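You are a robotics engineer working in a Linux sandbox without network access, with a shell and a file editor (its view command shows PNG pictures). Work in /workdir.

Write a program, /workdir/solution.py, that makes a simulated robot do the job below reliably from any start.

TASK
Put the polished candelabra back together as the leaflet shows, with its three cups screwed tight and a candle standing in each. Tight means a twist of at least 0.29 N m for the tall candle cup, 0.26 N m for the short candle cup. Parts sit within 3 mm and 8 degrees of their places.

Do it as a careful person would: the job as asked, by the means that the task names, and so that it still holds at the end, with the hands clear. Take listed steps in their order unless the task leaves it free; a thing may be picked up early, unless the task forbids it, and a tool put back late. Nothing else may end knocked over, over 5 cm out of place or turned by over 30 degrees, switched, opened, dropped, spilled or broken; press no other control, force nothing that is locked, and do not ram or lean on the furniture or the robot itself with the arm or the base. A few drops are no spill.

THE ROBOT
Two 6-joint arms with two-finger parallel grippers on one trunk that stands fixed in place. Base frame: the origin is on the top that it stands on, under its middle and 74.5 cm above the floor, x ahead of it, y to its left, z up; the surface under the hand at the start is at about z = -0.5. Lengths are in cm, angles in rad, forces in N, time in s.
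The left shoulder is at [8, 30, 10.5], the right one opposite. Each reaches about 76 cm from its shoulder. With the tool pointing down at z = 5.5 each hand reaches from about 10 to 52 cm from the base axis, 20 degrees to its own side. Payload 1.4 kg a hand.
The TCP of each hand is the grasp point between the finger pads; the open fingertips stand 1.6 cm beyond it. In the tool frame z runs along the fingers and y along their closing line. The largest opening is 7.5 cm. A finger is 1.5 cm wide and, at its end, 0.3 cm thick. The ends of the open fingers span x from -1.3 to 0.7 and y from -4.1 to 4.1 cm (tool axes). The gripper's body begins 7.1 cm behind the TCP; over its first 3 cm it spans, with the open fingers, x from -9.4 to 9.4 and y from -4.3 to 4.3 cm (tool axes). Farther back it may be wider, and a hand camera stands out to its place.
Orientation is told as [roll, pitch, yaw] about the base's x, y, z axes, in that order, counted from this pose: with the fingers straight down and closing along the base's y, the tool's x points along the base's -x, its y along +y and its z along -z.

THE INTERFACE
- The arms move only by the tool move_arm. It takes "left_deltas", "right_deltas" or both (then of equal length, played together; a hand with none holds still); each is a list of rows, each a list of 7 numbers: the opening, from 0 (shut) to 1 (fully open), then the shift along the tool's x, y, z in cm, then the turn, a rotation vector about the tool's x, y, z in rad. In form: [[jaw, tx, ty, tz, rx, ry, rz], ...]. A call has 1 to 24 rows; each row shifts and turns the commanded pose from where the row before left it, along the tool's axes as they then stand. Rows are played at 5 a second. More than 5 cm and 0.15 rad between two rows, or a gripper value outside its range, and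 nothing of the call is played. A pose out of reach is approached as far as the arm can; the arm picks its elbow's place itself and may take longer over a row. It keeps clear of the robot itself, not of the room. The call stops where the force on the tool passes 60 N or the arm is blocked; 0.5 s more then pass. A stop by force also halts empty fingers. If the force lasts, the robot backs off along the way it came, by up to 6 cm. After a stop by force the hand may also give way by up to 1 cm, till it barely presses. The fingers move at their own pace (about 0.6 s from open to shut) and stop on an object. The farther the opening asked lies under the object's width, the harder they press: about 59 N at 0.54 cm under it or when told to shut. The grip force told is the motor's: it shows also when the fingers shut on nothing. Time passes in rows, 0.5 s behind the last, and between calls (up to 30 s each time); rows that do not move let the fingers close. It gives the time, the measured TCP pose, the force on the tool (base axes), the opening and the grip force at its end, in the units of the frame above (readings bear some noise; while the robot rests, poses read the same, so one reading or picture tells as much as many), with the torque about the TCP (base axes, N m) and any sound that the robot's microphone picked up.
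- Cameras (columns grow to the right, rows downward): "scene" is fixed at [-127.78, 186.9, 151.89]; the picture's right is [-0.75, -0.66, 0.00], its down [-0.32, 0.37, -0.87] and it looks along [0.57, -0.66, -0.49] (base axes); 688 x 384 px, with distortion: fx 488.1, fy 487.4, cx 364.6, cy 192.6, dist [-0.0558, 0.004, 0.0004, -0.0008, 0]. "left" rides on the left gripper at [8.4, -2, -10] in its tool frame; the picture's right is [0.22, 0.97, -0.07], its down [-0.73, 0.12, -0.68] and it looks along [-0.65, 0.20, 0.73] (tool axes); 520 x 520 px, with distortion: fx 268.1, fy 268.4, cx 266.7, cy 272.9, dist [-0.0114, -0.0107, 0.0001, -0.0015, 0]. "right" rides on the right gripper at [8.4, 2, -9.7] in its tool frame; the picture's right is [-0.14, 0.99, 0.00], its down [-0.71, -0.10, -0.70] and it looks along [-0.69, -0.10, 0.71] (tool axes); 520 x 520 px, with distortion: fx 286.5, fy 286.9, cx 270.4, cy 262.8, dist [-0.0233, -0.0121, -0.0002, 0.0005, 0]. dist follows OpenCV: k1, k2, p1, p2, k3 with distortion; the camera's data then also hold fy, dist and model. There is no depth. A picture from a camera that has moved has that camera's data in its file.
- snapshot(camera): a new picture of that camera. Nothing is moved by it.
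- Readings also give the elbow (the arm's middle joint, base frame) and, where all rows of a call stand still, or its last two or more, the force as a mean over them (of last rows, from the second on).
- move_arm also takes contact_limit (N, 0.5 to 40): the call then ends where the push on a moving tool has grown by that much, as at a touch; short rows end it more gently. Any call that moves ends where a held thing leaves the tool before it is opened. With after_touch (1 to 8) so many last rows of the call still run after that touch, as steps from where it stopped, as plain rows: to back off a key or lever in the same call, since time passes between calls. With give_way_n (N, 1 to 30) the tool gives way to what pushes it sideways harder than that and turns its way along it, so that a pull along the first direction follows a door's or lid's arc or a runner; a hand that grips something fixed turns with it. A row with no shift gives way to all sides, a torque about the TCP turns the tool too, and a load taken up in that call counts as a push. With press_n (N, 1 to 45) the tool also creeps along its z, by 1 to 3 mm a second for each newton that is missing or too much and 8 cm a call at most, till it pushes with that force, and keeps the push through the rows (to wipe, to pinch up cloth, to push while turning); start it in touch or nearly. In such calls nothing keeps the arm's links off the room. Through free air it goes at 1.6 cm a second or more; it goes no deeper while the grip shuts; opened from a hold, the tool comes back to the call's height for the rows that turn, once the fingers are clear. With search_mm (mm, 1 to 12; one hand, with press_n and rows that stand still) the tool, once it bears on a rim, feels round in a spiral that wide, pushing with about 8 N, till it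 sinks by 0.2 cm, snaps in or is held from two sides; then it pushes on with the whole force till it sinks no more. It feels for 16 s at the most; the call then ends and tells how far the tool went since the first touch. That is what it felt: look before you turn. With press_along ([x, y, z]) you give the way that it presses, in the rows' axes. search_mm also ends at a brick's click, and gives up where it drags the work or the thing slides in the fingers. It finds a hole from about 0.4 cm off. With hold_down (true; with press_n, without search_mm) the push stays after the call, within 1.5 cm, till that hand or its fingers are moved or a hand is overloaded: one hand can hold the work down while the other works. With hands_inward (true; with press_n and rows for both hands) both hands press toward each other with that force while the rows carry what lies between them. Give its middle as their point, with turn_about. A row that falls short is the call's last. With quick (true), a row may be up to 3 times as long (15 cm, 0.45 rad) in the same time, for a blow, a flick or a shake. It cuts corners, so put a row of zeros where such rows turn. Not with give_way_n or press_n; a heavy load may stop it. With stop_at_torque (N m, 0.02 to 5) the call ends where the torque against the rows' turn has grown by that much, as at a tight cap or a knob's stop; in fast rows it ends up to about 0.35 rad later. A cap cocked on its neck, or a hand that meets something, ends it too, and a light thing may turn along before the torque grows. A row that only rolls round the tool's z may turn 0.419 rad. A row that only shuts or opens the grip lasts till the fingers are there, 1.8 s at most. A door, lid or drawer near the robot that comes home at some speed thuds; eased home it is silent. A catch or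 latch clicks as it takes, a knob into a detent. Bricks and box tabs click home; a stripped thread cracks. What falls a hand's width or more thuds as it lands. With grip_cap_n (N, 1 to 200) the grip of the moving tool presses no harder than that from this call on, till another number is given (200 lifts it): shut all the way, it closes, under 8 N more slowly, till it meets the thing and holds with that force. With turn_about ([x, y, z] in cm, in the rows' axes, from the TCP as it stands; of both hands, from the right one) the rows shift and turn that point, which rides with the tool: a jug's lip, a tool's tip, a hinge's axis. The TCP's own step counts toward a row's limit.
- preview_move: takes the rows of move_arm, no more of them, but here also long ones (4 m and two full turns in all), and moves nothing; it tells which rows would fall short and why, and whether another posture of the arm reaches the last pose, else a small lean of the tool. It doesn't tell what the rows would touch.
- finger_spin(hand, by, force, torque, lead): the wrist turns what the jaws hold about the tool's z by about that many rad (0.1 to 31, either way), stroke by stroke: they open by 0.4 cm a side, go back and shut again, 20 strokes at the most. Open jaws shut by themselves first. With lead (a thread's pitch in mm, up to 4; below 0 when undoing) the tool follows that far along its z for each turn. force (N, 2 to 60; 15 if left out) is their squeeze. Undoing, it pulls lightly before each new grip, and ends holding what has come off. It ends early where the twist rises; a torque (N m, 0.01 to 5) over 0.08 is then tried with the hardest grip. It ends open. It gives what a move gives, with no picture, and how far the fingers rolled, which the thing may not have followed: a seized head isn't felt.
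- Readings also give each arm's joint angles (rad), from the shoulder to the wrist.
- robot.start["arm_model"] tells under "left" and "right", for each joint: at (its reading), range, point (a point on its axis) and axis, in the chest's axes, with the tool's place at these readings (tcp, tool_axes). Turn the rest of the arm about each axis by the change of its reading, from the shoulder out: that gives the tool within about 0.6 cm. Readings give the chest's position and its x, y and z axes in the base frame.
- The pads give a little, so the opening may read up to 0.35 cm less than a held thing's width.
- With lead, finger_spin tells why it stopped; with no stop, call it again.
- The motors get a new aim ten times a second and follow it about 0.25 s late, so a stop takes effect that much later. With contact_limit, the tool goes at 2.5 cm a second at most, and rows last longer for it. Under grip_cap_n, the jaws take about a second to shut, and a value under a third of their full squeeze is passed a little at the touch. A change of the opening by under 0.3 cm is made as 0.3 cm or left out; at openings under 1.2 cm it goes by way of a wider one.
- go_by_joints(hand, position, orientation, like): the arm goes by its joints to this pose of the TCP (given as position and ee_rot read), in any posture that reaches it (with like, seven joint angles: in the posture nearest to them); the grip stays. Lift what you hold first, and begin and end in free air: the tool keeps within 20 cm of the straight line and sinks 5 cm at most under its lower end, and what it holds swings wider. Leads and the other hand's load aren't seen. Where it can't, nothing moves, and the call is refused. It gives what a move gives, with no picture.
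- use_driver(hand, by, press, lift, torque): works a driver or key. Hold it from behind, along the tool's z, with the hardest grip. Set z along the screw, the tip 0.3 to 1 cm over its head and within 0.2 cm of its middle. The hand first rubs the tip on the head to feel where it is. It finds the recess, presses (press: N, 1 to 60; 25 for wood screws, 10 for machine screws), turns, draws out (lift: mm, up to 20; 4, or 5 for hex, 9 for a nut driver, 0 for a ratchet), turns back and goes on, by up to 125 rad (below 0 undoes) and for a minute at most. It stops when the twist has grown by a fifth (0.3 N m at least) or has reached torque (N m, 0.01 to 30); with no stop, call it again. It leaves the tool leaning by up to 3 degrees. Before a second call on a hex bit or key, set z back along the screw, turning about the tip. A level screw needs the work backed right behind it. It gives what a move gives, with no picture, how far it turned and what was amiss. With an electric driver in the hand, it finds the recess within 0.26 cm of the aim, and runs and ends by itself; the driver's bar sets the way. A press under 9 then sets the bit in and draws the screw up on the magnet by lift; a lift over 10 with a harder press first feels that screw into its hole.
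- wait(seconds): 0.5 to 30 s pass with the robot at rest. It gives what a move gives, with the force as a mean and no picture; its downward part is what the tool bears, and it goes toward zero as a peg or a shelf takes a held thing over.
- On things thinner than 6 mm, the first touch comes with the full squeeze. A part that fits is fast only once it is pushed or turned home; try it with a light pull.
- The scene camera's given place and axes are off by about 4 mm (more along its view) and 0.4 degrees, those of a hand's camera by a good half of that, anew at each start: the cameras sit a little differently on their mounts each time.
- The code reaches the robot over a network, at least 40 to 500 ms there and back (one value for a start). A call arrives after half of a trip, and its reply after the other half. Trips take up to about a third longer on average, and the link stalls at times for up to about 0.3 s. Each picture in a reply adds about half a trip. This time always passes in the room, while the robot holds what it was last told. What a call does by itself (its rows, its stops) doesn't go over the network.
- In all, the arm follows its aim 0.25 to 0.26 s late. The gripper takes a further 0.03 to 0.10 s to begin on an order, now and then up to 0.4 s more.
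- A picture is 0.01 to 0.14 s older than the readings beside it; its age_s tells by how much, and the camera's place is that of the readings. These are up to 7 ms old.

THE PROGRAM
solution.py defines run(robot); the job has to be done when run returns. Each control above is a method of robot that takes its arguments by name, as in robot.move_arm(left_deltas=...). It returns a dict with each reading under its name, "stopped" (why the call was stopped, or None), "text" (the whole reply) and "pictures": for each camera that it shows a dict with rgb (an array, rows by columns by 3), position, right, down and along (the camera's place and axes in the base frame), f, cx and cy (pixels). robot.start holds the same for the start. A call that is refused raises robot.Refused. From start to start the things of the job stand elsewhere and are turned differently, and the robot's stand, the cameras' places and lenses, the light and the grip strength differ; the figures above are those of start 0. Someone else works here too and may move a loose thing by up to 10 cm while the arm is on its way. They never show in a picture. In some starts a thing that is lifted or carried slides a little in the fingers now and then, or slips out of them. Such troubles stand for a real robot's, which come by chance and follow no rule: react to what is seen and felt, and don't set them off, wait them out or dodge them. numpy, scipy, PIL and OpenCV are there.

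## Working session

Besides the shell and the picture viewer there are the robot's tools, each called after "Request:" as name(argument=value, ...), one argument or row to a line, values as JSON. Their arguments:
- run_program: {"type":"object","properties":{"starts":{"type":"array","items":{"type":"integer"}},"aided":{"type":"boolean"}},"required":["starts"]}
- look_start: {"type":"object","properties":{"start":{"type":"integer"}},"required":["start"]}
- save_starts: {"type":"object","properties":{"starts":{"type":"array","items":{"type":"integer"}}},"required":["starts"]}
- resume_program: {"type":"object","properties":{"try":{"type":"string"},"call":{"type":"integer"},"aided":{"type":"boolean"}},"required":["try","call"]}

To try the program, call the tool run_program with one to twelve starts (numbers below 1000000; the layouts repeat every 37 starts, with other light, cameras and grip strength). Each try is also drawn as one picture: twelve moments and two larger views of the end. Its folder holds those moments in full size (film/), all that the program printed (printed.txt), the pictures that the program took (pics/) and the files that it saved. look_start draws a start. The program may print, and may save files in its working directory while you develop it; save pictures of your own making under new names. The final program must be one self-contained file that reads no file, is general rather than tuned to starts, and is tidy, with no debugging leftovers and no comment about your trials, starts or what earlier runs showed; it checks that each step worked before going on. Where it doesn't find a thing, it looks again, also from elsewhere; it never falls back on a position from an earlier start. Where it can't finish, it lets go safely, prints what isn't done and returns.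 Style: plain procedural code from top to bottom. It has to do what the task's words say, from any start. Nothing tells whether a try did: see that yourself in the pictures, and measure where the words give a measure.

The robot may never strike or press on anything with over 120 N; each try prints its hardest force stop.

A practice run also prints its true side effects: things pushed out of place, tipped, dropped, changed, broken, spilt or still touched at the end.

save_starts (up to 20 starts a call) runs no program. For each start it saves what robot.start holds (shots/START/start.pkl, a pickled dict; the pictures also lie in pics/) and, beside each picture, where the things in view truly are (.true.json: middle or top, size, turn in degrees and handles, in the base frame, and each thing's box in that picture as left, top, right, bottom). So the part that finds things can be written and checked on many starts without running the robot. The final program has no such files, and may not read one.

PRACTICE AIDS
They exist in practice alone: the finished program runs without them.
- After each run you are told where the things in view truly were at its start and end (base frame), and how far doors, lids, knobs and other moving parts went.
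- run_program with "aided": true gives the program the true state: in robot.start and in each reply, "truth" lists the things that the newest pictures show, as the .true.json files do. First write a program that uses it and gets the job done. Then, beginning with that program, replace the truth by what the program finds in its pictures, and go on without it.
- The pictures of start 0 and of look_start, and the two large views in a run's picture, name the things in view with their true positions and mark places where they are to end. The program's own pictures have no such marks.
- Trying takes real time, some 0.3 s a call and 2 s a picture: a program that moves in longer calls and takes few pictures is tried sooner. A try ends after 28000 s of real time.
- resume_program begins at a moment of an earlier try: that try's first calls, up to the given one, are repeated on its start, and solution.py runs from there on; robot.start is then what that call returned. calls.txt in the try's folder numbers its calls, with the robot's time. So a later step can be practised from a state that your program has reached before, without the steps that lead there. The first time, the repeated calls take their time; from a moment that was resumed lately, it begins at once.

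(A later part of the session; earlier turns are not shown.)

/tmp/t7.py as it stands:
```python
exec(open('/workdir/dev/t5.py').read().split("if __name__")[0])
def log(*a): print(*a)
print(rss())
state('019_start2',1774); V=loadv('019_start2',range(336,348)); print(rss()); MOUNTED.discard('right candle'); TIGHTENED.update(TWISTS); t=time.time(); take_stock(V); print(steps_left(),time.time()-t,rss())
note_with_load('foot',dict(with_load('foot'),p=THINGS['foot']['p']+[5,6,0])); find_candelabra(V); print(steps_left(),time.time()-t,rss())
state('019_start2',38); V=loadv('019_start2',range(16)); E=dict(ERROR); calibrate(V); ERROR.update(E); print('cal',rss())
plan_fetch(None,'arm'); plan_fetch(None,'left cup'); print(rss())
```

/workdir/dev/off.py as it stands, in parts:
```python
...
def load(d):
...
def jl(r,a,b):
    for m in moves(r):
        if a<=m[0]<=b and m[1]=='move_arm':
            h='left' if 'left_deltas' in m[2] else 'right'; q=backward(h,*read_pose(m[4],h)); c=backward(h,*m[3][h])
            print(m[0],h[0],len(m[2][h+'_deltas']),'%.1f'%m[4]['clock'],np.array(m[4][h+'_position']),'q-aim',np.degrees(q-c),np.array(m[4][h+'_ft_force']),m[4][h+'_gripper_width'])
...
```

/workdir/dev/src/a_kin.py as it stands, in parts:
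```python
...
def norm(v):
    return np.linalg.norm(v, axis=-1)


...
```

```bash
cd /workdir/dev; ./ev 030_start37004 'REGAIN|plan (left cup|right cup|.*candle)' 170; ./ev 030_start37001 'plan (left cup|right cup|.*candle)' 170;  cat > tr.py <<'E'
# true places of things over a run, where they change: tr.py RUN regex
exec(open('/workdir/dev/off.py').read())
import re
seen=[]
for f in sorted(glob.glob('/workdir/runs/%s/v/*.pkl'%sys.argv[1])):
    v=pickle.load(open(f,'rb'))
    for t in v['truth'] or []:
        if re.search(sys.argv[2],t['name']) and not any(n==t['name'] and norm(np.array(c)-t['centre'])<.7 for n,c in seen) and (t['centre'][2]<7 or len(sys.argv)>3):
            seen.append((t['name'],t['centre'])); print('%d/v%d %s %s t%s;'%(v['call'],v['n'],t['name'].split()[-1],t['centre'],t.get('tilt')),end=' ')
print()
E
for r in 37004 37001 37012; do python3 tr.py 030_start$r 'board|foot'; done
```

```text
== 030_start37004
230 DROP flip [31.54 22.9 5.86]
233 TROUBLE left pan dropped 
320 DROP sweep [35.45 -6.65 7.92]
322 TROUBLE right pan dropped 
343 REGAIN left [.2 -.5 1.59 -.95 .07 .11]
406 plan left cup left [2.9 -.25 .6 2.9 0. .7 0.] -1.4 here -.1 slant .0 refused 0 None
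417 DROP sweep [26.9 38.52 8.97]
419 TROUBLE left cup dropped 
457 plan left cup left [2.9 -.25 .6 2.9 0. 1.2 0.] -2.7 here -.4 slant .0 refused 0 None
503 plan right cup right [2.9 -.25 .6 2.9 0. .8 0.] -1.4 here -.0 slant .0 refused 0 None
513 DROP sweep [25.37 -11.34 10.99]
515 TROUBLE right cup dropped 
554 plan right cup right [2.9 -.25 .6 2.9 0. 1.7 0.] -2.9 here -.0 slant .0 refused 0 (([25.25, -13.79, 1.36]), ([-.5 , .86, .14]))
567 suppressed there is no free way for the left arm
569 SAID None left hand out of reach, approached as far as the arm can: row 5 (row 5: the arm would meet the other arm; short by 1.9 cm and .035 rad)
569 TROUBLE right cup the left arm did not get where it was sent 
572 suppressed the short cup cannot be put down as it is held
593 REGAIN right [2.06 .05 -.29 .52 2.22 .6]
599 REGAIN left [1.2 -.17 -.15 1.67 -.43 1.61]
666 plan right cup right [2.9 -.25 .6 2.9 0. .8 0.] -1.5 here -.1 slant .0 refused 0 None
718 plan left candle left [6.5 -.2 .2 2. 0. .7 0.] -.1 here -.0 slant .0 refused 0 None
733 DROP sweep [44.46 -7.64 17.38]
734 SAID None heard: thud
735 TROUBLE left candle dropped 
774 plan left candle left [6.5 -.2 .2 2. 0. .8 0.] -.3 here -.1 slant .0 refused 0 None
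827 plan middle candle left [6.5 -.2 .2 2. 0. .8 0.] -.2 here -.0 slant .0 refused 0 None
840 DROP sweep [42.04 -13.99 13.3]
842 TROUBLE middle candle dropped 
846 REGAIN left [-.04 -.18 -.2 -1.53 .37 .19]
893 plan middle candle left [6. 0. .9 2. .4 1.8 0.] -3.3 here -.4 slant .0 refused 0 (([21.51, -7.3 , 1.23]), ([.5 , -.87, 0.]))
926 plan middle candle right [6. 0. .9 2. .4 1.1 0.] -1.5 here -.7 slant .0 refused 0 None
972 plan right candle right [6.5 -.2 .2 2. 0. .6 0.] -.0 here -.0 slant .0 refused 0 None
985 DROP pick_up [42.88 -20.21 10.84]
987 TROUBLE right candle dropped 
988 suppressed the candle cannot be put down as it is held
989 REGAIN right [-.26 -.13 -.28 -2.04 4.03 -.61]
1013 REGAIN left [.11 .12 .4 -2.25 .83 1.36]
1032 TROUBLE right candle the foot of the candelabra is not to be seen 
1113 REGAIN left [.42 -.74 -.78 -3.21 7.39 -5.23]
1114 TROUBLE right candle the left arm did not get where it was sent 
1114 REGAIN left [.03 -.37 -.03 -.86 2.24 -1.6]
1131 REGAIN left [-.05 .23 -.21 -3.15 1.86 .49]
1133 REGAIN left [-.37 .12 -.68 -1.29 -5.47 2.27]
1134 TROUBLE right candle the left arm did not get where it was sent 
1134 END ['right candle'] ['left pan', 'right pan', 'left cup', 'right cup', 'right cup', 'left candle', 'middle candle', 'right candle', 'right candle', 'right candle', 
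== 030_start37001
200 DROP flip [33.59 13.98 5.99]
203 TROUBLE left pan dropped 
299 DROP pick_up [42.4 -10.36 5.59]
301 TROUBLE right pan dropped 
389 plan left cup left [2.9 -.25 .6 2.9 0. .9 0.] -1.3 here -.0 slant .0 refused 0 None
403 DROP sweep [26.91 13.29 13.88]
404 SAID None heard: thud
405 TROUBLE left cup dropped 
444 plan left cup left [2.9 -.25 .6 2.9 0. 1.1 0.] -1.7 here -.4 slant .0 refused 0 None
508 plan right cup left [2.9 0. .8 2.9 .4 -1.1 0.] -5.3 here -2.6 slant .0 refused 18 (([23.62, 14.9 , 1.42]), ([0. , .99, .14]))
527 DROP sweep [19.34 -14.18 9.66]
529 TROUBLE right cup dropped 
618 plan right cup right [2.9 -.25 .6 2.9 0. 1.1 0.] -2.3 here -1.0 slant .0 refused 0 None
678 plan left candle right [6.5 -.2 .2 2. 0. .7 0.] -.1 here -.0 slant .0 refused 0 None
692 DROP sweep [42.82 -19.21 15.26]
694 TROUBLE left candle dropped 
733 plan left candle right [6. 0. .9 2. .4 -.9 0.] -1.9 here -.4 slant .0 refused 0 (([27.6 , -25.81, .26]), ([0., 0., 1.]))
762 TROUBLE left candle the candle did not stay as it was put 
832 plan left candle right [6.5 -.2 .2 2. 0. .7 0.] -.1 here -.0 slant .0 refused 0 None
884 plan middle candle right [6.5 -.2 .2 2. 0. .6 0.] -.0 here -.0 slant .0 refused 0 None
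900 DROP sweep [30.19 -22.92 16.51]
901 SAID None heard: thud
902 TROUBLE middle candle dropped 
943 plan middle candle right [6. 0. .9 2. .4 1.5 0.] -3.7 here -.9 slant .0 refused 0 (([24.67, -20.74, 1.29]), ([.5 , -.87, 0.]))
982 plan middle candle right [6. 0. .9 2. .4 1.1 0.] -1.3 here -.5 slant .0 refused 0 None
1025 plan right candle right [6.5 -.2 .2 2. 0. .6 0.] -.0 here -.0 slant .0 refused 0 None
1041 DROP pick_up [45.77 -29.63 11.03]
1043 TROUBLE right candle dropped 
1044 suppressed the candle cannot be put down as it is held
1086 TROUBLE right candle the foot of the candelabra is not to be seen 
1154 plan right candle right [6. 0. .9 2. .4 -.9 0.] -1.8 here -.4 slant .0 refused 0 (([27.6 , -25.81, .26]), ([0., 0., 1.]))
1189 plan right candle right [6.5 -.2 .2 2. 0. .6 0.] -.0 here -.0 slant .0 refused 0 None
1272 END [] ['left pan', 'right pan', 'left cup', 'right cup', 'left candle', 'left candle', 'middle candle', 'right candle', 'right candle']
6/v0 foot [35.5, 8.7, 5.8] t0; 6/v0 board [35.5, 8.7, 1.0] t0; 998/v288 foot [26.7, 15.9, 5.8] t0; 998/v288 board [26.5, 16.0, 1.0] t0; 1009/v292 foot [27.1, 13.2, 5.8] t0; 1042/v305 foot [29.7, 15.0, 5.8] t0; 1118/v335 board [26.9, 15.2, 1.0] t0; 1118/v335 foot [28.2, 8.1, 5.8] t0; 
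6/v0 foot [33.9, -0.5, 6.0] t0; 6/v0 board [33.9, -0.5, 1.1] t0; 1055/v303 foot [31.6, 0.1, 6.0] t0; 1055/v303 board [31.6, 0.2, 1.1] t0; 
6/v0 foot [35.2, 0.3, 6.3] t0; 6/v0 board [35.2, 0.3, 1.3] t0; 801/v219 foot [33.6, 0.0, 6.3] t0; 801/v219 board [33.5, -0.1, 1.3] t0; 
```

```bash
cd /workdir/dev; cat > /tmp/c.py <<'E'
exec(open('/workdir/dev/off.py').read())
jl('030_start37004',984,993); jl('030_start37001',1042,1050)
E
python3 /tmp/c.py; ./ev 030_start37012 'found.*candle' 130 | tail -28;  python3 tr.py 030_start37012 'striped' 1;  ./ev 030_start37002 'found.*candle' 130 | tail -16;  python3 tr.py 030_start37002 'striped'
```

```text
984 r 5 1474.2 [ 43.6  -20.11  12.59] q-aim [ 0.15 -2.15 -9.13 11.4   0.14 -0.08] [ 0.4  0.4 -1.3] 1.87
986 r 1 1475.3 [ 43.68 -20.12  12.71] q-aim [ 0.16  0.11 -0.06 -0.04  0.15 -0.06] [0.  0.3 0. ] 2.77
987 r 1 1477.7 [ 43.61 -20.15  12.77] q-aim [ 0.15 -0.16  0.13 -0.08  0.13 -0.08] [ 0.8 -0.2  0.6] 1.66
988 r 1 1478.5 [ 43.61 -20.15  12.77] q-aim [ 0.15 -0.16  0.13 -0.08  0.13 -0.08] [0.5 0.3 2. ] 1.66
989 r 8 1480.7 [ 26.5  -12.01  13.47] q-aim [ 28.88 -27.85  20.55   5.66   1.98  -2.04] [ 4.2 -1.7  1.9] 1.51
991 r 1 1482.5 [ 26.13 -11.89  13.5 ] q-aim [ 0.79 -0.06 -0.25  0.75  0.45  1.36] [ 4.6 -2.3  0. ] 1.51
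992 r 1 1483.4 [ 26.09 -11.83  13.45] q-aim [-0.25 -0.01  0.2  -2.01  2.46 -1.51] [ 3.1 -2.8  5.7] 1.51
993 r 1 1484.2 [ 26.14 -11.92  13.49] q-aim [-0.24 -0.23 -0.28 -2.59  4.67 -2.52] [ 2.8 -0.6  0.7] 1.51
1042 r 1 1772.8 [ 46.19 -29.48  11.94] q-aim [ 0.02 -0.22  0.4  -0.14  0.07 -0.02] [-0.7 -0.3 -0.6] 2.83
1043 r 1 1775.6 [ 46.2  -29.46  11.99] q-aim [ 0.03 -0.26  0.35 -0.11  0.02 -0.02] [-1.  -0.2 -0.4] 1.9
1044 r 1 1776.7 [ 46.19 -29.47  12.02] q-aim [ 0.01 -0.29  0.32 -0.05  0.01 -0.03] [-0.1  0.2 -0.4] 1.9
1045 r 8 1779.1 [ 27.96 -25.74  12.13] q-aim [ 13.02 -37.9   28.14  13.37   6.13  11.52] [ 0.1  0.  -0.5] 1.79
1046 r 1 1780.1 [ 27.78 -25.79  11.93] q-aim [-0.15 -0.47  0.4   0.15 -0.2  -0.41] [ 0.2  1.  -0.9] 1.79
1047 r 1 1781.1 [ 27.72 -25.75  11.55] q-aim [ 0.08 -0.4   0.71  0.01  0.03 -0.02] [-0.9 -0.5  1. ] 1.79
1048 r 1 1782.2 [ 27.76 -25.67  11.24] q-aim [ 0.2  -0.39  0.52  0.39  0.04  0.02] [-0.4 -0.6  2.6] 1.79
1049 r 1 1783.2 [ 27.75 -25.67  11.13] q-aim [ 0.31 -0.48  0.16  0.75  0.18  0.  ] [-3.9 -0.3 10.8] 1.79
1050 r 1 1784.2 [ 27.75 -25.62  11.22] q-aim [ 0.65 -0.46 -0.71  1.58  0.52  0.15] [ 1.  -0.3  1. ] 1.79
407 SAID None heard: thud
408 TROUBLE left cup dropped 
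447 found left candle [48.36 -17.45 6.15] [.01 -.01 1.]
447 found middle candle [49.27 -22.79 6.14] [.01 -.02 1.]
447 found right candle [50.2 -28.14 6.13] [-0. -.01 1.]
515 DROP pick_up [21.65 -24.98 6.21]
517 TROUBLE right cup dropped 
555 found left candle [48.31 -17.39 6.23] [0. -.01 1.]
555 found middle candle [49.2 -22.69 6.27] [0. -.01 1.]
555 found right candle [50.19 -28.03 6.19] [-0. -.01 1.]
649 DROP sweep [46.61 -17.43 15.55]
651 TROUBLE left candle dropped 
691 found left candle [39.43 -18.82 1.43] [-.98 -.18 0.]
691 found middle candle [49.28 -22.72 6.2] [0. -.02 1.]
691 found right candle [50.21 -28.06 6.17] [-.01 -.02 1.]
788 DROP pick_up [49.27 -22.86 11.09]
790 TROUBLE middle candle dropped 
791 suppressed the candle cannot be put down as it is held
835 found middle candle [27.24 -26.62 1.5] [-.98 -.19 0.]
914 TROUBLE right candle no candle was found 
1088 found right candle [47.22 -28.98 6.23] [-0. .01 1.]
1104 DROP pick_up [47.11 -28.72 11.24]
1106 TROUBLE right candle dropped 
1107 suppressed the candle cannot be put down as it is held
1108 SAID stopped in row 3 (right hand): the held thing left the tool
1108 suppressed a move was stopped: stopped in row 3 (right hand): the held thing left the tool
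1200 TROUBLE right candle no candle was found 
1200 END ['right candle'] ['left pan', 'right pan', 'left cup', 'right cup', 'left candle', 'middle candle', 'right candle', 'righ
6/v0 candle [48.1, -17.4, 6.5] t0; 6/v0 candle [48.9, -22.7, 6.5] t0; 6/v0 candle [49.8, -28.0, 6.5] t0; 648/v179 candle [48.1, -17.4, 11.2] t0; 657/v180 candle [39.1, -18.7, 1.6] t90; 704/v198 candle [39.3, -18.7, 6.7] t90; 708/v199 candle [29.3, -25.5, 10.8] t1; 712/v201 candle [29.3, -25.5, 8.1] t0; 722/v203 candle [29.5, -26.0, 6.5] t0; 741/v207 candle [29.5, -25.9, 11.4] t0; 745/v208 candle [33.9, 9.0, 22.9] t1; 748/v210 candle [33.6, 8.9, 21.4] t0; 766/v212 candle [33.8, 9.1, 18.5] t1; 788/v218 candle [49.0, -22.8, 11.1] t0; 801/v219 candle [32.6, 8.6, 18.9] t0; 801/v219 candle [26.9, -26.4, 1.6] t90; 801/v219 candle [46.9, -29.0, 6.5] t0; 849/v236 candle [27.1, -26.5, 6.5] t90; 853/v237 candle [29.2, -25.4, 6.2] t91; 857/v239 candle [29.2, -25.5, 3.3] t91; 865/v241 candle [29.3, -25.6, 1.6] t90; 887/v246 candle [33.4, 0.0, 23.9] t3; 890/v248 candle [33.5, 0.2, 22.5] t2; 908/v250 candle [33.7, 0.1, 20.1] t1; 1104/v328 candle [46.9, -28.8, 11.3] t1; 1132/v329 candle [45.9, -28.6, 6.5] t9; 
636 found middle candle [45.22 -12.54 6.42] [-.01 -.01 1.]
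636 found right candle [46.01 -17.94 6.36] [-.01 -0. 1.]
704 DROP sweep [44.13 -6.02 12.73]
706 TROUBLE left candle dropped 
753 found left candle [29.3 38.51 6.74] [-.01 -0. 1.]
753 found middle candle [45.23 -12.54 6.44] [-.01 -.01 1.]
753 found right candle [46.01 -17.92 6.39] [-.01 -0. 1.]
814 DROP sweep [43.26 -11.04 11.88]
816 TROUBLE middle candle dropped 
867 found middle candle [46.04 -17.94 6.35] [-.01 -.01 1.]
912 TROUBLE right candle no candle was found 
1016 found right candle [29.88 38.57 6.79] [-.01 -.01 1.]
1029 DROP sweep [34.17 35.67 17.86]
1031 TROUBLE right candle dropped 
1107 found right candle [34.82 36.05 6.62] [-.01 -.01 1.]
1188 END [] ['left pan', 'right pan', 'left cup', 'left cup', 'right cup', 'left candle', 'middle candle', 'right candle', 'right 
6/v0 candle [45.1, -6.9, 6.3] t0; 6/v0 candle [45.8, -12.3, 6.3] t0; 6/v0 candle [46.6, -17.6, 6.3] t0; 719/v209 candle [30.1, 38.7, 6.3] t0; 1037/v312 candle [35.6, 36.2, 6.3] t0; 
```

```bash
cd /workdir/dev; export OMP_NUM_THREADS=1; ./ev 030_start37007 'SEATED.*pan|found left pan' 120; python3 tr.py 030_start37007 'pan|stem'; ./lg 030_start37007 44 56 | head -8;  ./ev 030_start37008 'SEATED.*pan|found left pan|pick look left pan|LOWERED left pan' 120 | head -14; python3 tr.py 030_start37008 'pan' 1; python3 t7.py /tmp/a.png 030_start37002:867:912 030_start37012:835
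```

```text
== 030_start37007
38 found left pan [27.65 20.27 .55] [-0. 0. 1.]
52 TROUBLE stem the stem is not in the fingers as it should be 
54 SAID stopped in row 6 (left hand): the held thing left the tool
54 suppressed a move was stopped: stopped in row 6 (left hand): the held thing left the tool
54 suppressed the stem cannot be put down as it is held
111 found left pan [27.63 20.23 .58] [0. 0. 1.]
263 SAID stopped in row 6 (left hand): the held thing left the tool
263 TROUBLE tall cup a move was stopped: stopped in row 6 (left hand): the held thing left the tool
302 found left pan [27.62 20.31 .62] [-.01 -0. 1.]
366 DROP flip [27.85 20.39 5.62]
369 TROUBLE left pan dropped 
408 found left pan [27.78 20.38 .61] [-0. 0. 1.]
450 SEATED left pan .73 [.64 -.02 -.73] [-6.1 -1.5 -0.] TRUE left pan [31.8, 4.4, 10.1] y34.0 t6 arm [32.5, -4.2, 10.4] 
450 TROUBLE left pan the pan does not sit right 
485 found left pan [31.48 3.89 10.09] [-0. .01 1.]
525 SEATED left pan .69 [.55 .03 -.71] [-5.4 -1.5 0.] TRUE left pan [31.8, 4.5, 10.1] y29.0 t6 arm [32.5, -4.2, 10.4] y-
525 TROUBLE left pan the pan does not sit right 
594 found left pan [31.28 3.73 10.37] [-.01 .03 1.]
613 DROP sweep [42.24 -2.05 9.55]
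614 SAID None heard: thud
615 TROUBLE right pan dropped 
688 found left pan [31.47 3.89 10.28] [.01 .01 1.]
727 SEATED left pan .75 [.63 .05 -.79] [-7.7 -1.1 0.] TRUE left pan [31.7, 4.4, 10.1] y59.0 t6 arm [32.5, -4.2, 10.4] y-
727 TROUBLE left pan the pan does not sit right 
798 found left pan [30.97 4.14 10.82] [-0. -.01 1.]
838 SAID None heard: thud
841 SEATED right pan .30 [.33 -.07 -.32] [-3. -6.3 -0.] TRUE arm [32.5, -4.2, 10.4] y-85.0 t6 foot [32.5, -4.3, 5.8] y-8
841 TROUBLE right pan the pan does not sit right 
878 found left pan [31.34 4.01 9.96] [-0. .01 1.]
916 SEATED left pan .72 [.79 .06 -.9] [-6.3 -2.1 -0.] TRUE left pan [31.7, 4.5, 10.1] y112.0 t6 arm [32.5, -4.2, 10.4] y
916 TROUBLE left pan the pan does not sit right 
916 END ['right pan', 'left cup', 'right cup', 'left candle', 'middle candle', 'right candle'] ['stem', 'tall cup', 'lef
6/v0 stem [17.6, -14.1, 3.0] t0; 6/v0 pan [28.2, 20.9, 0.6] t0; 6/v0 pan [42.5, 0.0, 0.6] t0; 52/v18 stem [17.3, -13.1, 4.4] t1; 78/v19 stem [26.2, -19.4, 3.0] t0; 161/v42 stem [32.6, -4.3, 6.1] t1; 366/v97 pan [28.3, 20.9, 5.5] t0; 612/v184 pan [42.4, 0.1, 5.4] t0; 622/v185 pan [42.5, -1.5, 0.6] t0; 813/v260 pan [42.5, -1.5, 5.7] t0; 840/v269 pan [36.2, -12.6, 0.6] t180; 
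47 pick look stem 17 .75 [.04 -.04 .05] [-0. -.3 -2.6]
49 at grip [-.06 -.02 .02] lag [-.04 -.02 .02] F [-.2 1.5 -.4] T [.03 .01 -.03] w 5.20 g 0
50 shut [-.03 .05 -.1] lag [-.01 .05 -.1] F [-.3 -.9 -.5] T [-.02 -.02 .02] w 3.66 g 59
52 held 18 .28 [-.08 .46 -.03] [5.3 -2.1 3.3]
52 TROUBLE stem the stem is not in the fingers as it should be 
54 SAID stopped in row 6 (left hand): the held thing left the tool
54 suppressed a move was stopped: stopped in row 6 (left hand): the held thing left the tool
54 suppressed the stem cannot be put down as it is held
== 030_start37008
38 found left pan [35.09 17.95 .76] [-0. -0. 1.]
193 pick look left pan 49 .73 [.08 .07 .01] [-.2 -.7 .2]
197 pick look left pan 50 .83 [.13 -.03 .01] [-.2 -.5 .2]
201 DROP flip [34.8 18.02 5.81]
204 TROUBLE left pan dropped 
242 found left pan [35.05 17.88 .72] [-0. -0. 1.]
245 pick look left pan 68 .75 [.14 .01 .03] [-.1 -.8 -3.7]
249 pick look left pan 69 .85 [.13 .11 .03] [-.1 -.4 -.6]
278 LOWERED left pan height -.26 [-.02 .02 -.59] [.7 .14 -.26] peck [0. 0. 0.]
283 SEATED left pan .65 [.93 .12 -.61] [-8.4 3.4 -0.] TRUE left pan [35.7, 4.6, 10.1] y-178.0 t6 arm [36.4, -3.9, 10.4] 
283 TROUBLE left pan the pan does not sit right 
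320 found left pan [35.11 4.29 10.2] [-.03 .03 1.]
323 pick look left pan 95 .75 [-.07 .38 .03] [-.6 -.6 -.5]
6/v0 pan [35.4, 18.1, 0.8] t0; 6/v0 pan [47.7, 1.0, 0.8] t0; 201/v51 pan [35.4, 17.9, 5.7] t0; 257/v71 pan [35.5, 4.4, 14.2] t1; 261/v73 pan [35.7, 4.5, 12.6] t2; 277/v75 pan [35.6, 4.5, 10.2] t1; 332/v97 pan [35.6, 4.5, 14.9] t5; 
37002 867 16 14s [] [('middle candle', '0.17')]  !! candle [29.89 38.97  6.19] t0 e23.3 l0
37012 835 15 24s [] [('middle candle', '0.14')]  !! stem [35.47  0.29  6.4 ] t0 e1.8 l0 !! arm [35.47  0.29 10.5 ] t0 e1.9 l0 !! candle [34.02  8.83 18.6 ] t0 e1.4 l0 !! pan [34.03  8.73 11.  ] t0 e1.5 l0 !! candle [ 30.15 -26.42   1.3 ] t90 e2.9 l0 !! pan [36.91 -8.14 11.  ] t0 e2.3 l0 !! candle [ 50.26 -27.98   6.2 ] t0 e23.5 l89 !! tall cup [35.47  0.29 13.5 ] t0 e1.8 l0 !! short cup [34.02  8.83 13.  ] t0 e1.4 l0 !! short cup [36.81 -8.15 13.  ] t0 e2.1 l0
['234800', '150604']
```

View /tmp/a.png

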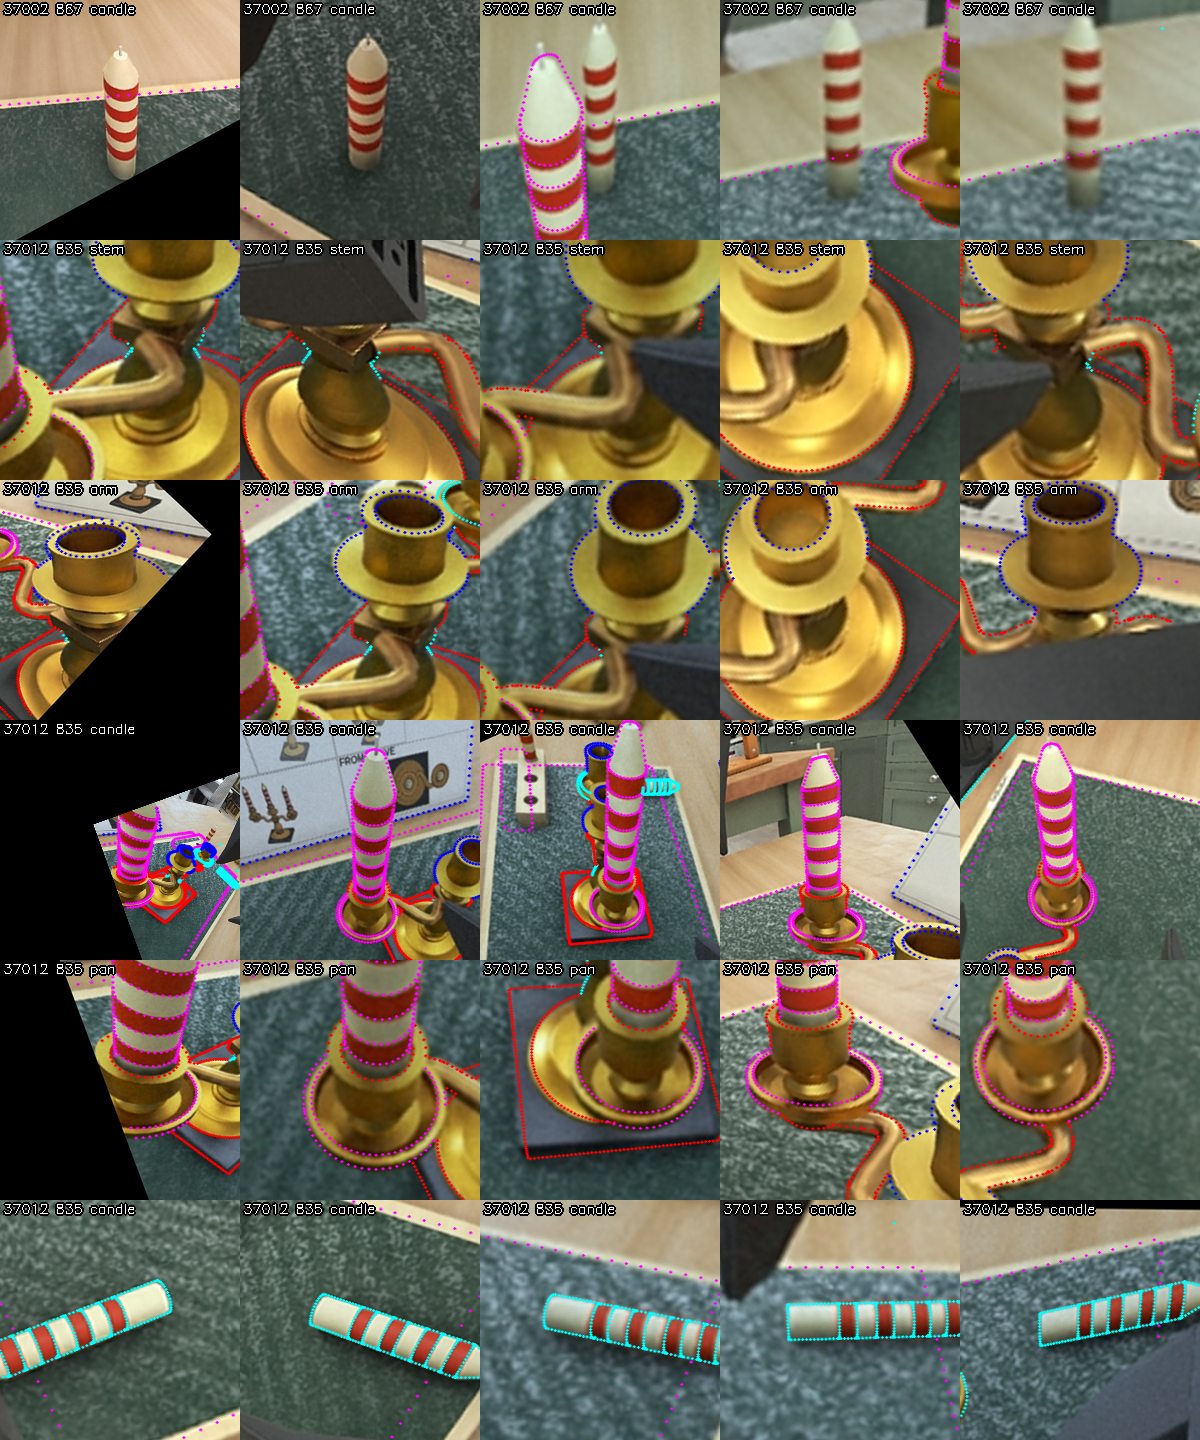

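```bash
cd /workdir/dev; wc -l src/*.py; cat src/f_find.py
```

```text
  192 src/a_kin.py
  121 src/b_cal.py
   86 src/c_shape.py
   64 src/d_models.py
  205 src/e_see.py
  224 src/f_find.py
  151 src/g_room.py
  181 src/h_move.py
  154 src/i_grip.py
  226 src/j_fetch.py
  256 src/k_mount.py
  212 src/l_run.py
 2072 total
# ---------------------------------------------------------------- finding things

def seen_values(view, image, points):
    """An image's values at points in the room; nan where the view does not show them."""
    pixels, depth = project(view, points)
    return np.where((depth > 2) & (sample(view['open'], pixels) > 0), sample(image, pixels), np.nan)


def mean_seen(views, images, points, doubt=0.01):
    total, count = np.zeros(points.shape[:-1]), np.zeros(points.shape[:-1])
    for view, image in zip(views, images):
        values = seen_values(view, image, points)
        total += np.nan_to_num(values)
        count += np.isfinite(values)
    return total / (count + doubt)


def find_board(views):
    """Finds the green board, and from it the colours in which each camera shows grey and wood."""
    for hand in SIDE:
        own = [view for view in views if view['hand'] == hand]
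        grey = np.median([view['rgb'][view['open'] == 0].mean(0) + 4 for view in own], 0)
        WHITE[hand] = (grey / grey[1]).astype(np.float32)
    yellows = [tints(view)[0] for view in views]
    x, y = np.mgrid[5:62:0.5, -80:90:0.5]
    top = np.stack([x, y, 0 * x + 0.3], -1)
    green = mean_seen(views, [(tints(view)[1] < -0.04).astype(np.uint8) for view in views], top) > 0.5
    labels, _ = ndimage.label(ndimage.binary_opening(green, iterations=2))
    mat = labels == np.bincount(labels.ravel())[1:].argmax() + 1
    centre, sides, angle = cv2.minAreaRect(np.c_[x[mat], y[mat]].astype(np.float32))
    yaw = wrap(np.radians(angle) + (np.pi / 2 if sides[0] > sides[1] else 0), np.pi) - np.pi / 2
    board = make_thing('board', [*centre, 0.3], about(2, yaw), max(sides) / 64.2)
    along, across, _ = np.moveaxis(to_local(board, top), -1, 0)
    table = ((np.abs(along) > 35) | (across < -18)) & (np.abs(along) < 43) & (across < 14) & (x > 11)
    for hand in SIDE:
        WOOD_YELLOW[hand] = np.nanpercentile([seen_values(view, yellow, top[table])
                                              for view, yellow in zip(views, yellows) if view['hand'] == hand], 65)
    for view in views:
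        mark_colours(view)
    board = fit(board, views, [], leeway(2, 2, 0.05, 0.1, 0.05), (10, 6, 3))
    if likeness(board, views) < 0.6:
        raise Trouble('the board is not to be seen')
    return board


def level_frame(board, views):
    """Turns the calibrated frame about the board's middle till the board lies level in it."""
    R = swing(board['R'][:, 2], UP)
    for hand, error in ERROR.items():
        error[18:21] = R @ (shoulder(hand) + error[18:21] - board['p']) + board['p'] - shoulder(hand)
        error[21:] = turn_vector(R @ turn(error[21:]))
    for view in views:
        place_view(view, view['play'])
    board['R'] = R @ board['R']


def find_leaflet(views, board):
    tries = [make_thing('leaflet', to_world(board, [x, BOARD_HALF[1] + 2.2, -BOARD_THICKNESS]), board['R'])
             for x in range(-18, 19, 2)]
    return max((fit(guess, views, [], leeway(1, 0.02, yaw=0.02), (10, 5, 3)) for guess in tries),
               key=lambda leaflet: likeness(leaflet, views))


# How far the axis of each kind leans when it rests on a level surface.
RESTS = {'stem': (0, 96, 180), 'tall cup': (0, 66, 110, 180), 'short cup': (0, 82, 180), 'pan': (0, 180),
         'arm': (0, 139), 'candle': (0, 90), 'foot': (0,)}
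CELL = 0.4


def resting_turns(kind):
    if kind == 'arm':
        return [about(2, yaw) @ about(0, np.radians(lean)) for lean in RESTS[kind]
                for yaw in np.radians(np.arange(0, 360 if lean else 180, 4))]
    if kind == 'foot':
        return list(about(2, np.arange(4) * np.pi / 8))
    return [about(2, yaw) @ about(1, np.radians(lean)) for lean in RESTS[kind]
            for yaw in np.radians(np.arange(0, 360 if lean % 180 else 1, 11.25 if kind == 'candle' else 22.5))]


def resting(kind, R, spot, size):
    """A thing that rests with its middle over a spot."""
    shape = SHAPES[kind]
    return make_thing(kind, spot - size * np.r_[(R @ shape['middle'])[:2], (shape['points'] @ R[2]).min()], R, size)


@cache
def body_and_halo(kind):
    """Points inside a shape, and points just around it."""
    shape = SHAPES[kind]
    points = shape['middle'] + (shape['half'] + 1) * np.random.default_rng(0).uniform(-1, 1, (6000, 3))
    distance = distance_to([make_thing(kind, [0, 0, 0], np.eye(3))], points)
    if kind == 'foot':
        distance[(np.abs(points[:, 2] - 2.2) > 0.9) & (distance < 0)] = 0.5
    return points[distance < -0.1][:80], points[(distance > 0.3) & (distance < 0.9)][:120]


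def nearest_views(views, point, count=5):
    showing = [view for view in views if np.isfinite(seen_values(view, view['open'], point[None]))[0]]
    return sorted(showing, key=lambda view: norm(view['p'] - point))[:count]


def cell_place(cells):
    return [-14, THINGS['board']['p'][1] - 74, THINGS['board']['p'][2] - 3 * CELL] + CELL * cells


def colour_votes(views, colour):
    """For cells over the table and around the candelabra: the share of the views that show a colour there."""
    votes = np.zeros((225, 330, 52), np.float32)
    floor = cell_place(np.moveaxis(np.mgrid[:225, :330, :1], 0, -1))[:, :, 0]
    along, across, _ = np.moveaxis(to_local(THINGS['board'], floor), -1, 0)
    table = (floor[..., 0] > -3) & (floor[..., 0] < 66) & (np.abs(along - 8) < 55) & (np.abs(across) < 37)
    table &= distance_to([THINGS['leaflet'], THINGS['fence']], floor + 2 * UP) > 0.3
    over_foot = norm((floor - THINGS['foot']['p'])[..., :2]) < 13
    for level in range(votes.shape[2]):
        where = table if level < 19 else over_foot
        cells = floor[where] + level * CELL * UP
        votes[where, level] = mean_seen(views, [view[colour] for view in views], cells, 0.5) / 255
    return votes


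def guesses(kind, votes):
    """Resting poses, best first, at which a kind of thing would fill the cells that show its colour."""
    board = THINGS['board']
    thick = ndimage.binary_dilation(ndimage.uniform_filter(votes[..., :19], 2).max(2) > 0.3, iterations=2)
    cells = np.argwhere(thick[28:-28, 28:-28]) + 28
    beyond = (np.abs(to_local(board, cell_place(np.c_[cells, 0 * cells[:, 0]]))[:, :2]) - BOARD_HALF).max(1)
    on_table, on_board = cells[beyond > -0.5], cells[beyond < 2]
    cells = np.vstack([np.insert(on_table, 2, 1, axis=1), np.insert(on_board, 2, 3, axis=1)])
    if len(cells) == 0:
        return
    things = [resting(kind, R, np.zeros(3), board['size']) for R in resting_turns(kind)]
    strides = np.array(votes.strides) // votes.itemsize
    starts = (cells @ strides)[:, None]
    fill = np.array([[votes.take(starts + np.rint(to_world(thing, points) / CELL).astype(int) @ strides).mean(1)
                      for points in body_and_halo(kind)] for thing in things])
    rating = fill[:, 0] - fill[:, 1]
    while rating.max() > 0.1:
        near = norm(cells[:, :2] - cells[rating.max(0).argmax(), :2]) * CELL < 2.2
        best = np.argsort(-rating[:, near].max(1))[:3]
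        for k in {0, *best, np.argmin([thing['R'][:2, 2] @ things[best[0]]['R'][:2, 2] for thing in things])}:
            yield dict(things[k], p=things[k]['p'] + cell_place(cells[near][rating[k, near].argmax()]))
        rating[:, near] = 0


def strays(kind, votes, views, others, places):
    """Judged poses, turned any way, at the places that show most of a thing's colour."""
    shape, size = SHAPES[kind], THINGS['board']['size']
    fill = ndimage.uniform_filter(votes ** 2, 5)
    turns = [about(2, 2 * np.pi * k / count) @ about(1, lean)
             for lean, count in zip(np.linspace(0, np.pi, 5), (1, 7, 12, 7, 1)) for k in range(count)]
    for _ in range(places):
        cell = np.array(np.unravel_index(fill.argmax(), fill.shape))
        fill[tuple(slice(max(k - 7, 0), k + 8) for k in cell)] = 0
        tries = [(0, make_thing(kind, cell_place(cell) - size * R @ shape['middle'], R, size)) for R in turns]
        for count in len(turns), 6, 2:
            tries = [judged(guess, views, others, leeway(1.5, 1.5, 0.5, 0.5)) for _, guess in tries[:count]]
            tries.sort(key=worth)
        yield tries[0]


def judged(guess, views, others, spread=None):
    """A guess fitted to the views, with a rating that counts against unlikely ways to rest."""
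    nearest = nearest_views(views, middle_of(guess))
    if spread is None:
        spread = leeway(1, 0.3, 0.4 if abs(guess['R'][2, 2]) < 0.9 else 0.015, 0.4)
    thing = fit(guess, nearest, others, spread, (7, 4, 2))
    points = to_world(thing, SHAPES[thing['kind']]['points'][::5])
    sunk = -distance_to([THINGS['ground']], points).min()
    afloat = distance_to([THINGS['ground']] + others, points).min()
    lean = np.degrees(angle_between(thing['R'][:, 2], UP))
    askew = min(abs(lean - rest) - (7 if rest % 180 else 3) for rest in RESTS[thing['kind']])
    odd = 0.15 * (lean > 127) + 0.1 * ramp(askew, 0, 8) + 0.5 * max(sunk - 0.4, afloat - 0.5, 0)
    return likeness(thing, nearest, others) - odd, thing


def either_way_round(candidate, views, others):
    """A judged thing, or if it lies and fits better so, the same moved lengthwise or turned end for end."""
    thing = candidate[1]
    if abs(thing['R'][2, 2]) > 0.9:
        return candidate
    tries = [dict(thing, R=R, p=middle_of(thing) + R @ (shift * UP - thing['size'] * SHAPES[thing['kind']]['middle']))
             for R in (thing['R'], about(2, np.pi) @ thing['R']) for shift in range(-2, 3)]
    return min([candidate] + [judged(guess, views, others) for guess in tries], key=worth)


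def overlap(a, b):
    return distance_to([a], to_world(b, body_and_halo(b['kind'])[0])).min() < -0.15


def worth(candidate):
    """Sorts judged things, best first. The thin arm never rates as high as the others."""
    return -candidate[0] - 0.2 * (candidate[1]['kind'] == 'arm')


def find_things(views, kinds, known, likely=()):
    """Finds things of the listed kinds: at their likely places, else resting on the table, else lying anyhow."""
    found, missing = [], list(kinds)
    candidates = [judged(guess, views, known) for guess in likely if guess['kind'] in kinds]
    for search, least in ('likely', 0.6), ('resting', 0.73), ('anyhow', 0.45):
        votes = {}
        for view in views if missing else ():
            mark_open(view, view['hands'] + known + found)
        for kind in sorted(set(missing)) if search != 'likely' else ():
            colour = 'red' if kind == 'candle' else 'brass'
            if colour not in votes:
                votes[colour] = colour_votes(views, colour)
            if search == 'resting':
                if DEV.get('no resting') and kind != 'arm': continue  #dev
                best = islice(guesses(kind, votes[colour]), 5 * len(missing) + 15)
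                candidates += [judged(guess, views, known + found) for guess in best]
            elif kind not in ('arm', 'foot'):
                candidates += strays(kind, votes[colour], views, known + found, min(len(missing) + 3, 7))
        for rating, thing in sorted(candidates, key=worth):
            if rating > 0.45 and -worth((rating, thing)) > least and thing['kind'] in missing and not any(
                    overlap(thing, other) or overlap(other, thing) for other in found):
                rating, thing = either_way_round((rating, thing), views, known + found)
                DEV.setdefault('how', []).append('%s %s %.2f' % (thing['kind'], search, rating))  #dev
                found.append(thing)
                missing.remove(thing['kind'])
    for view in views:
        mark_open(view, view['hands'])
    return found
```

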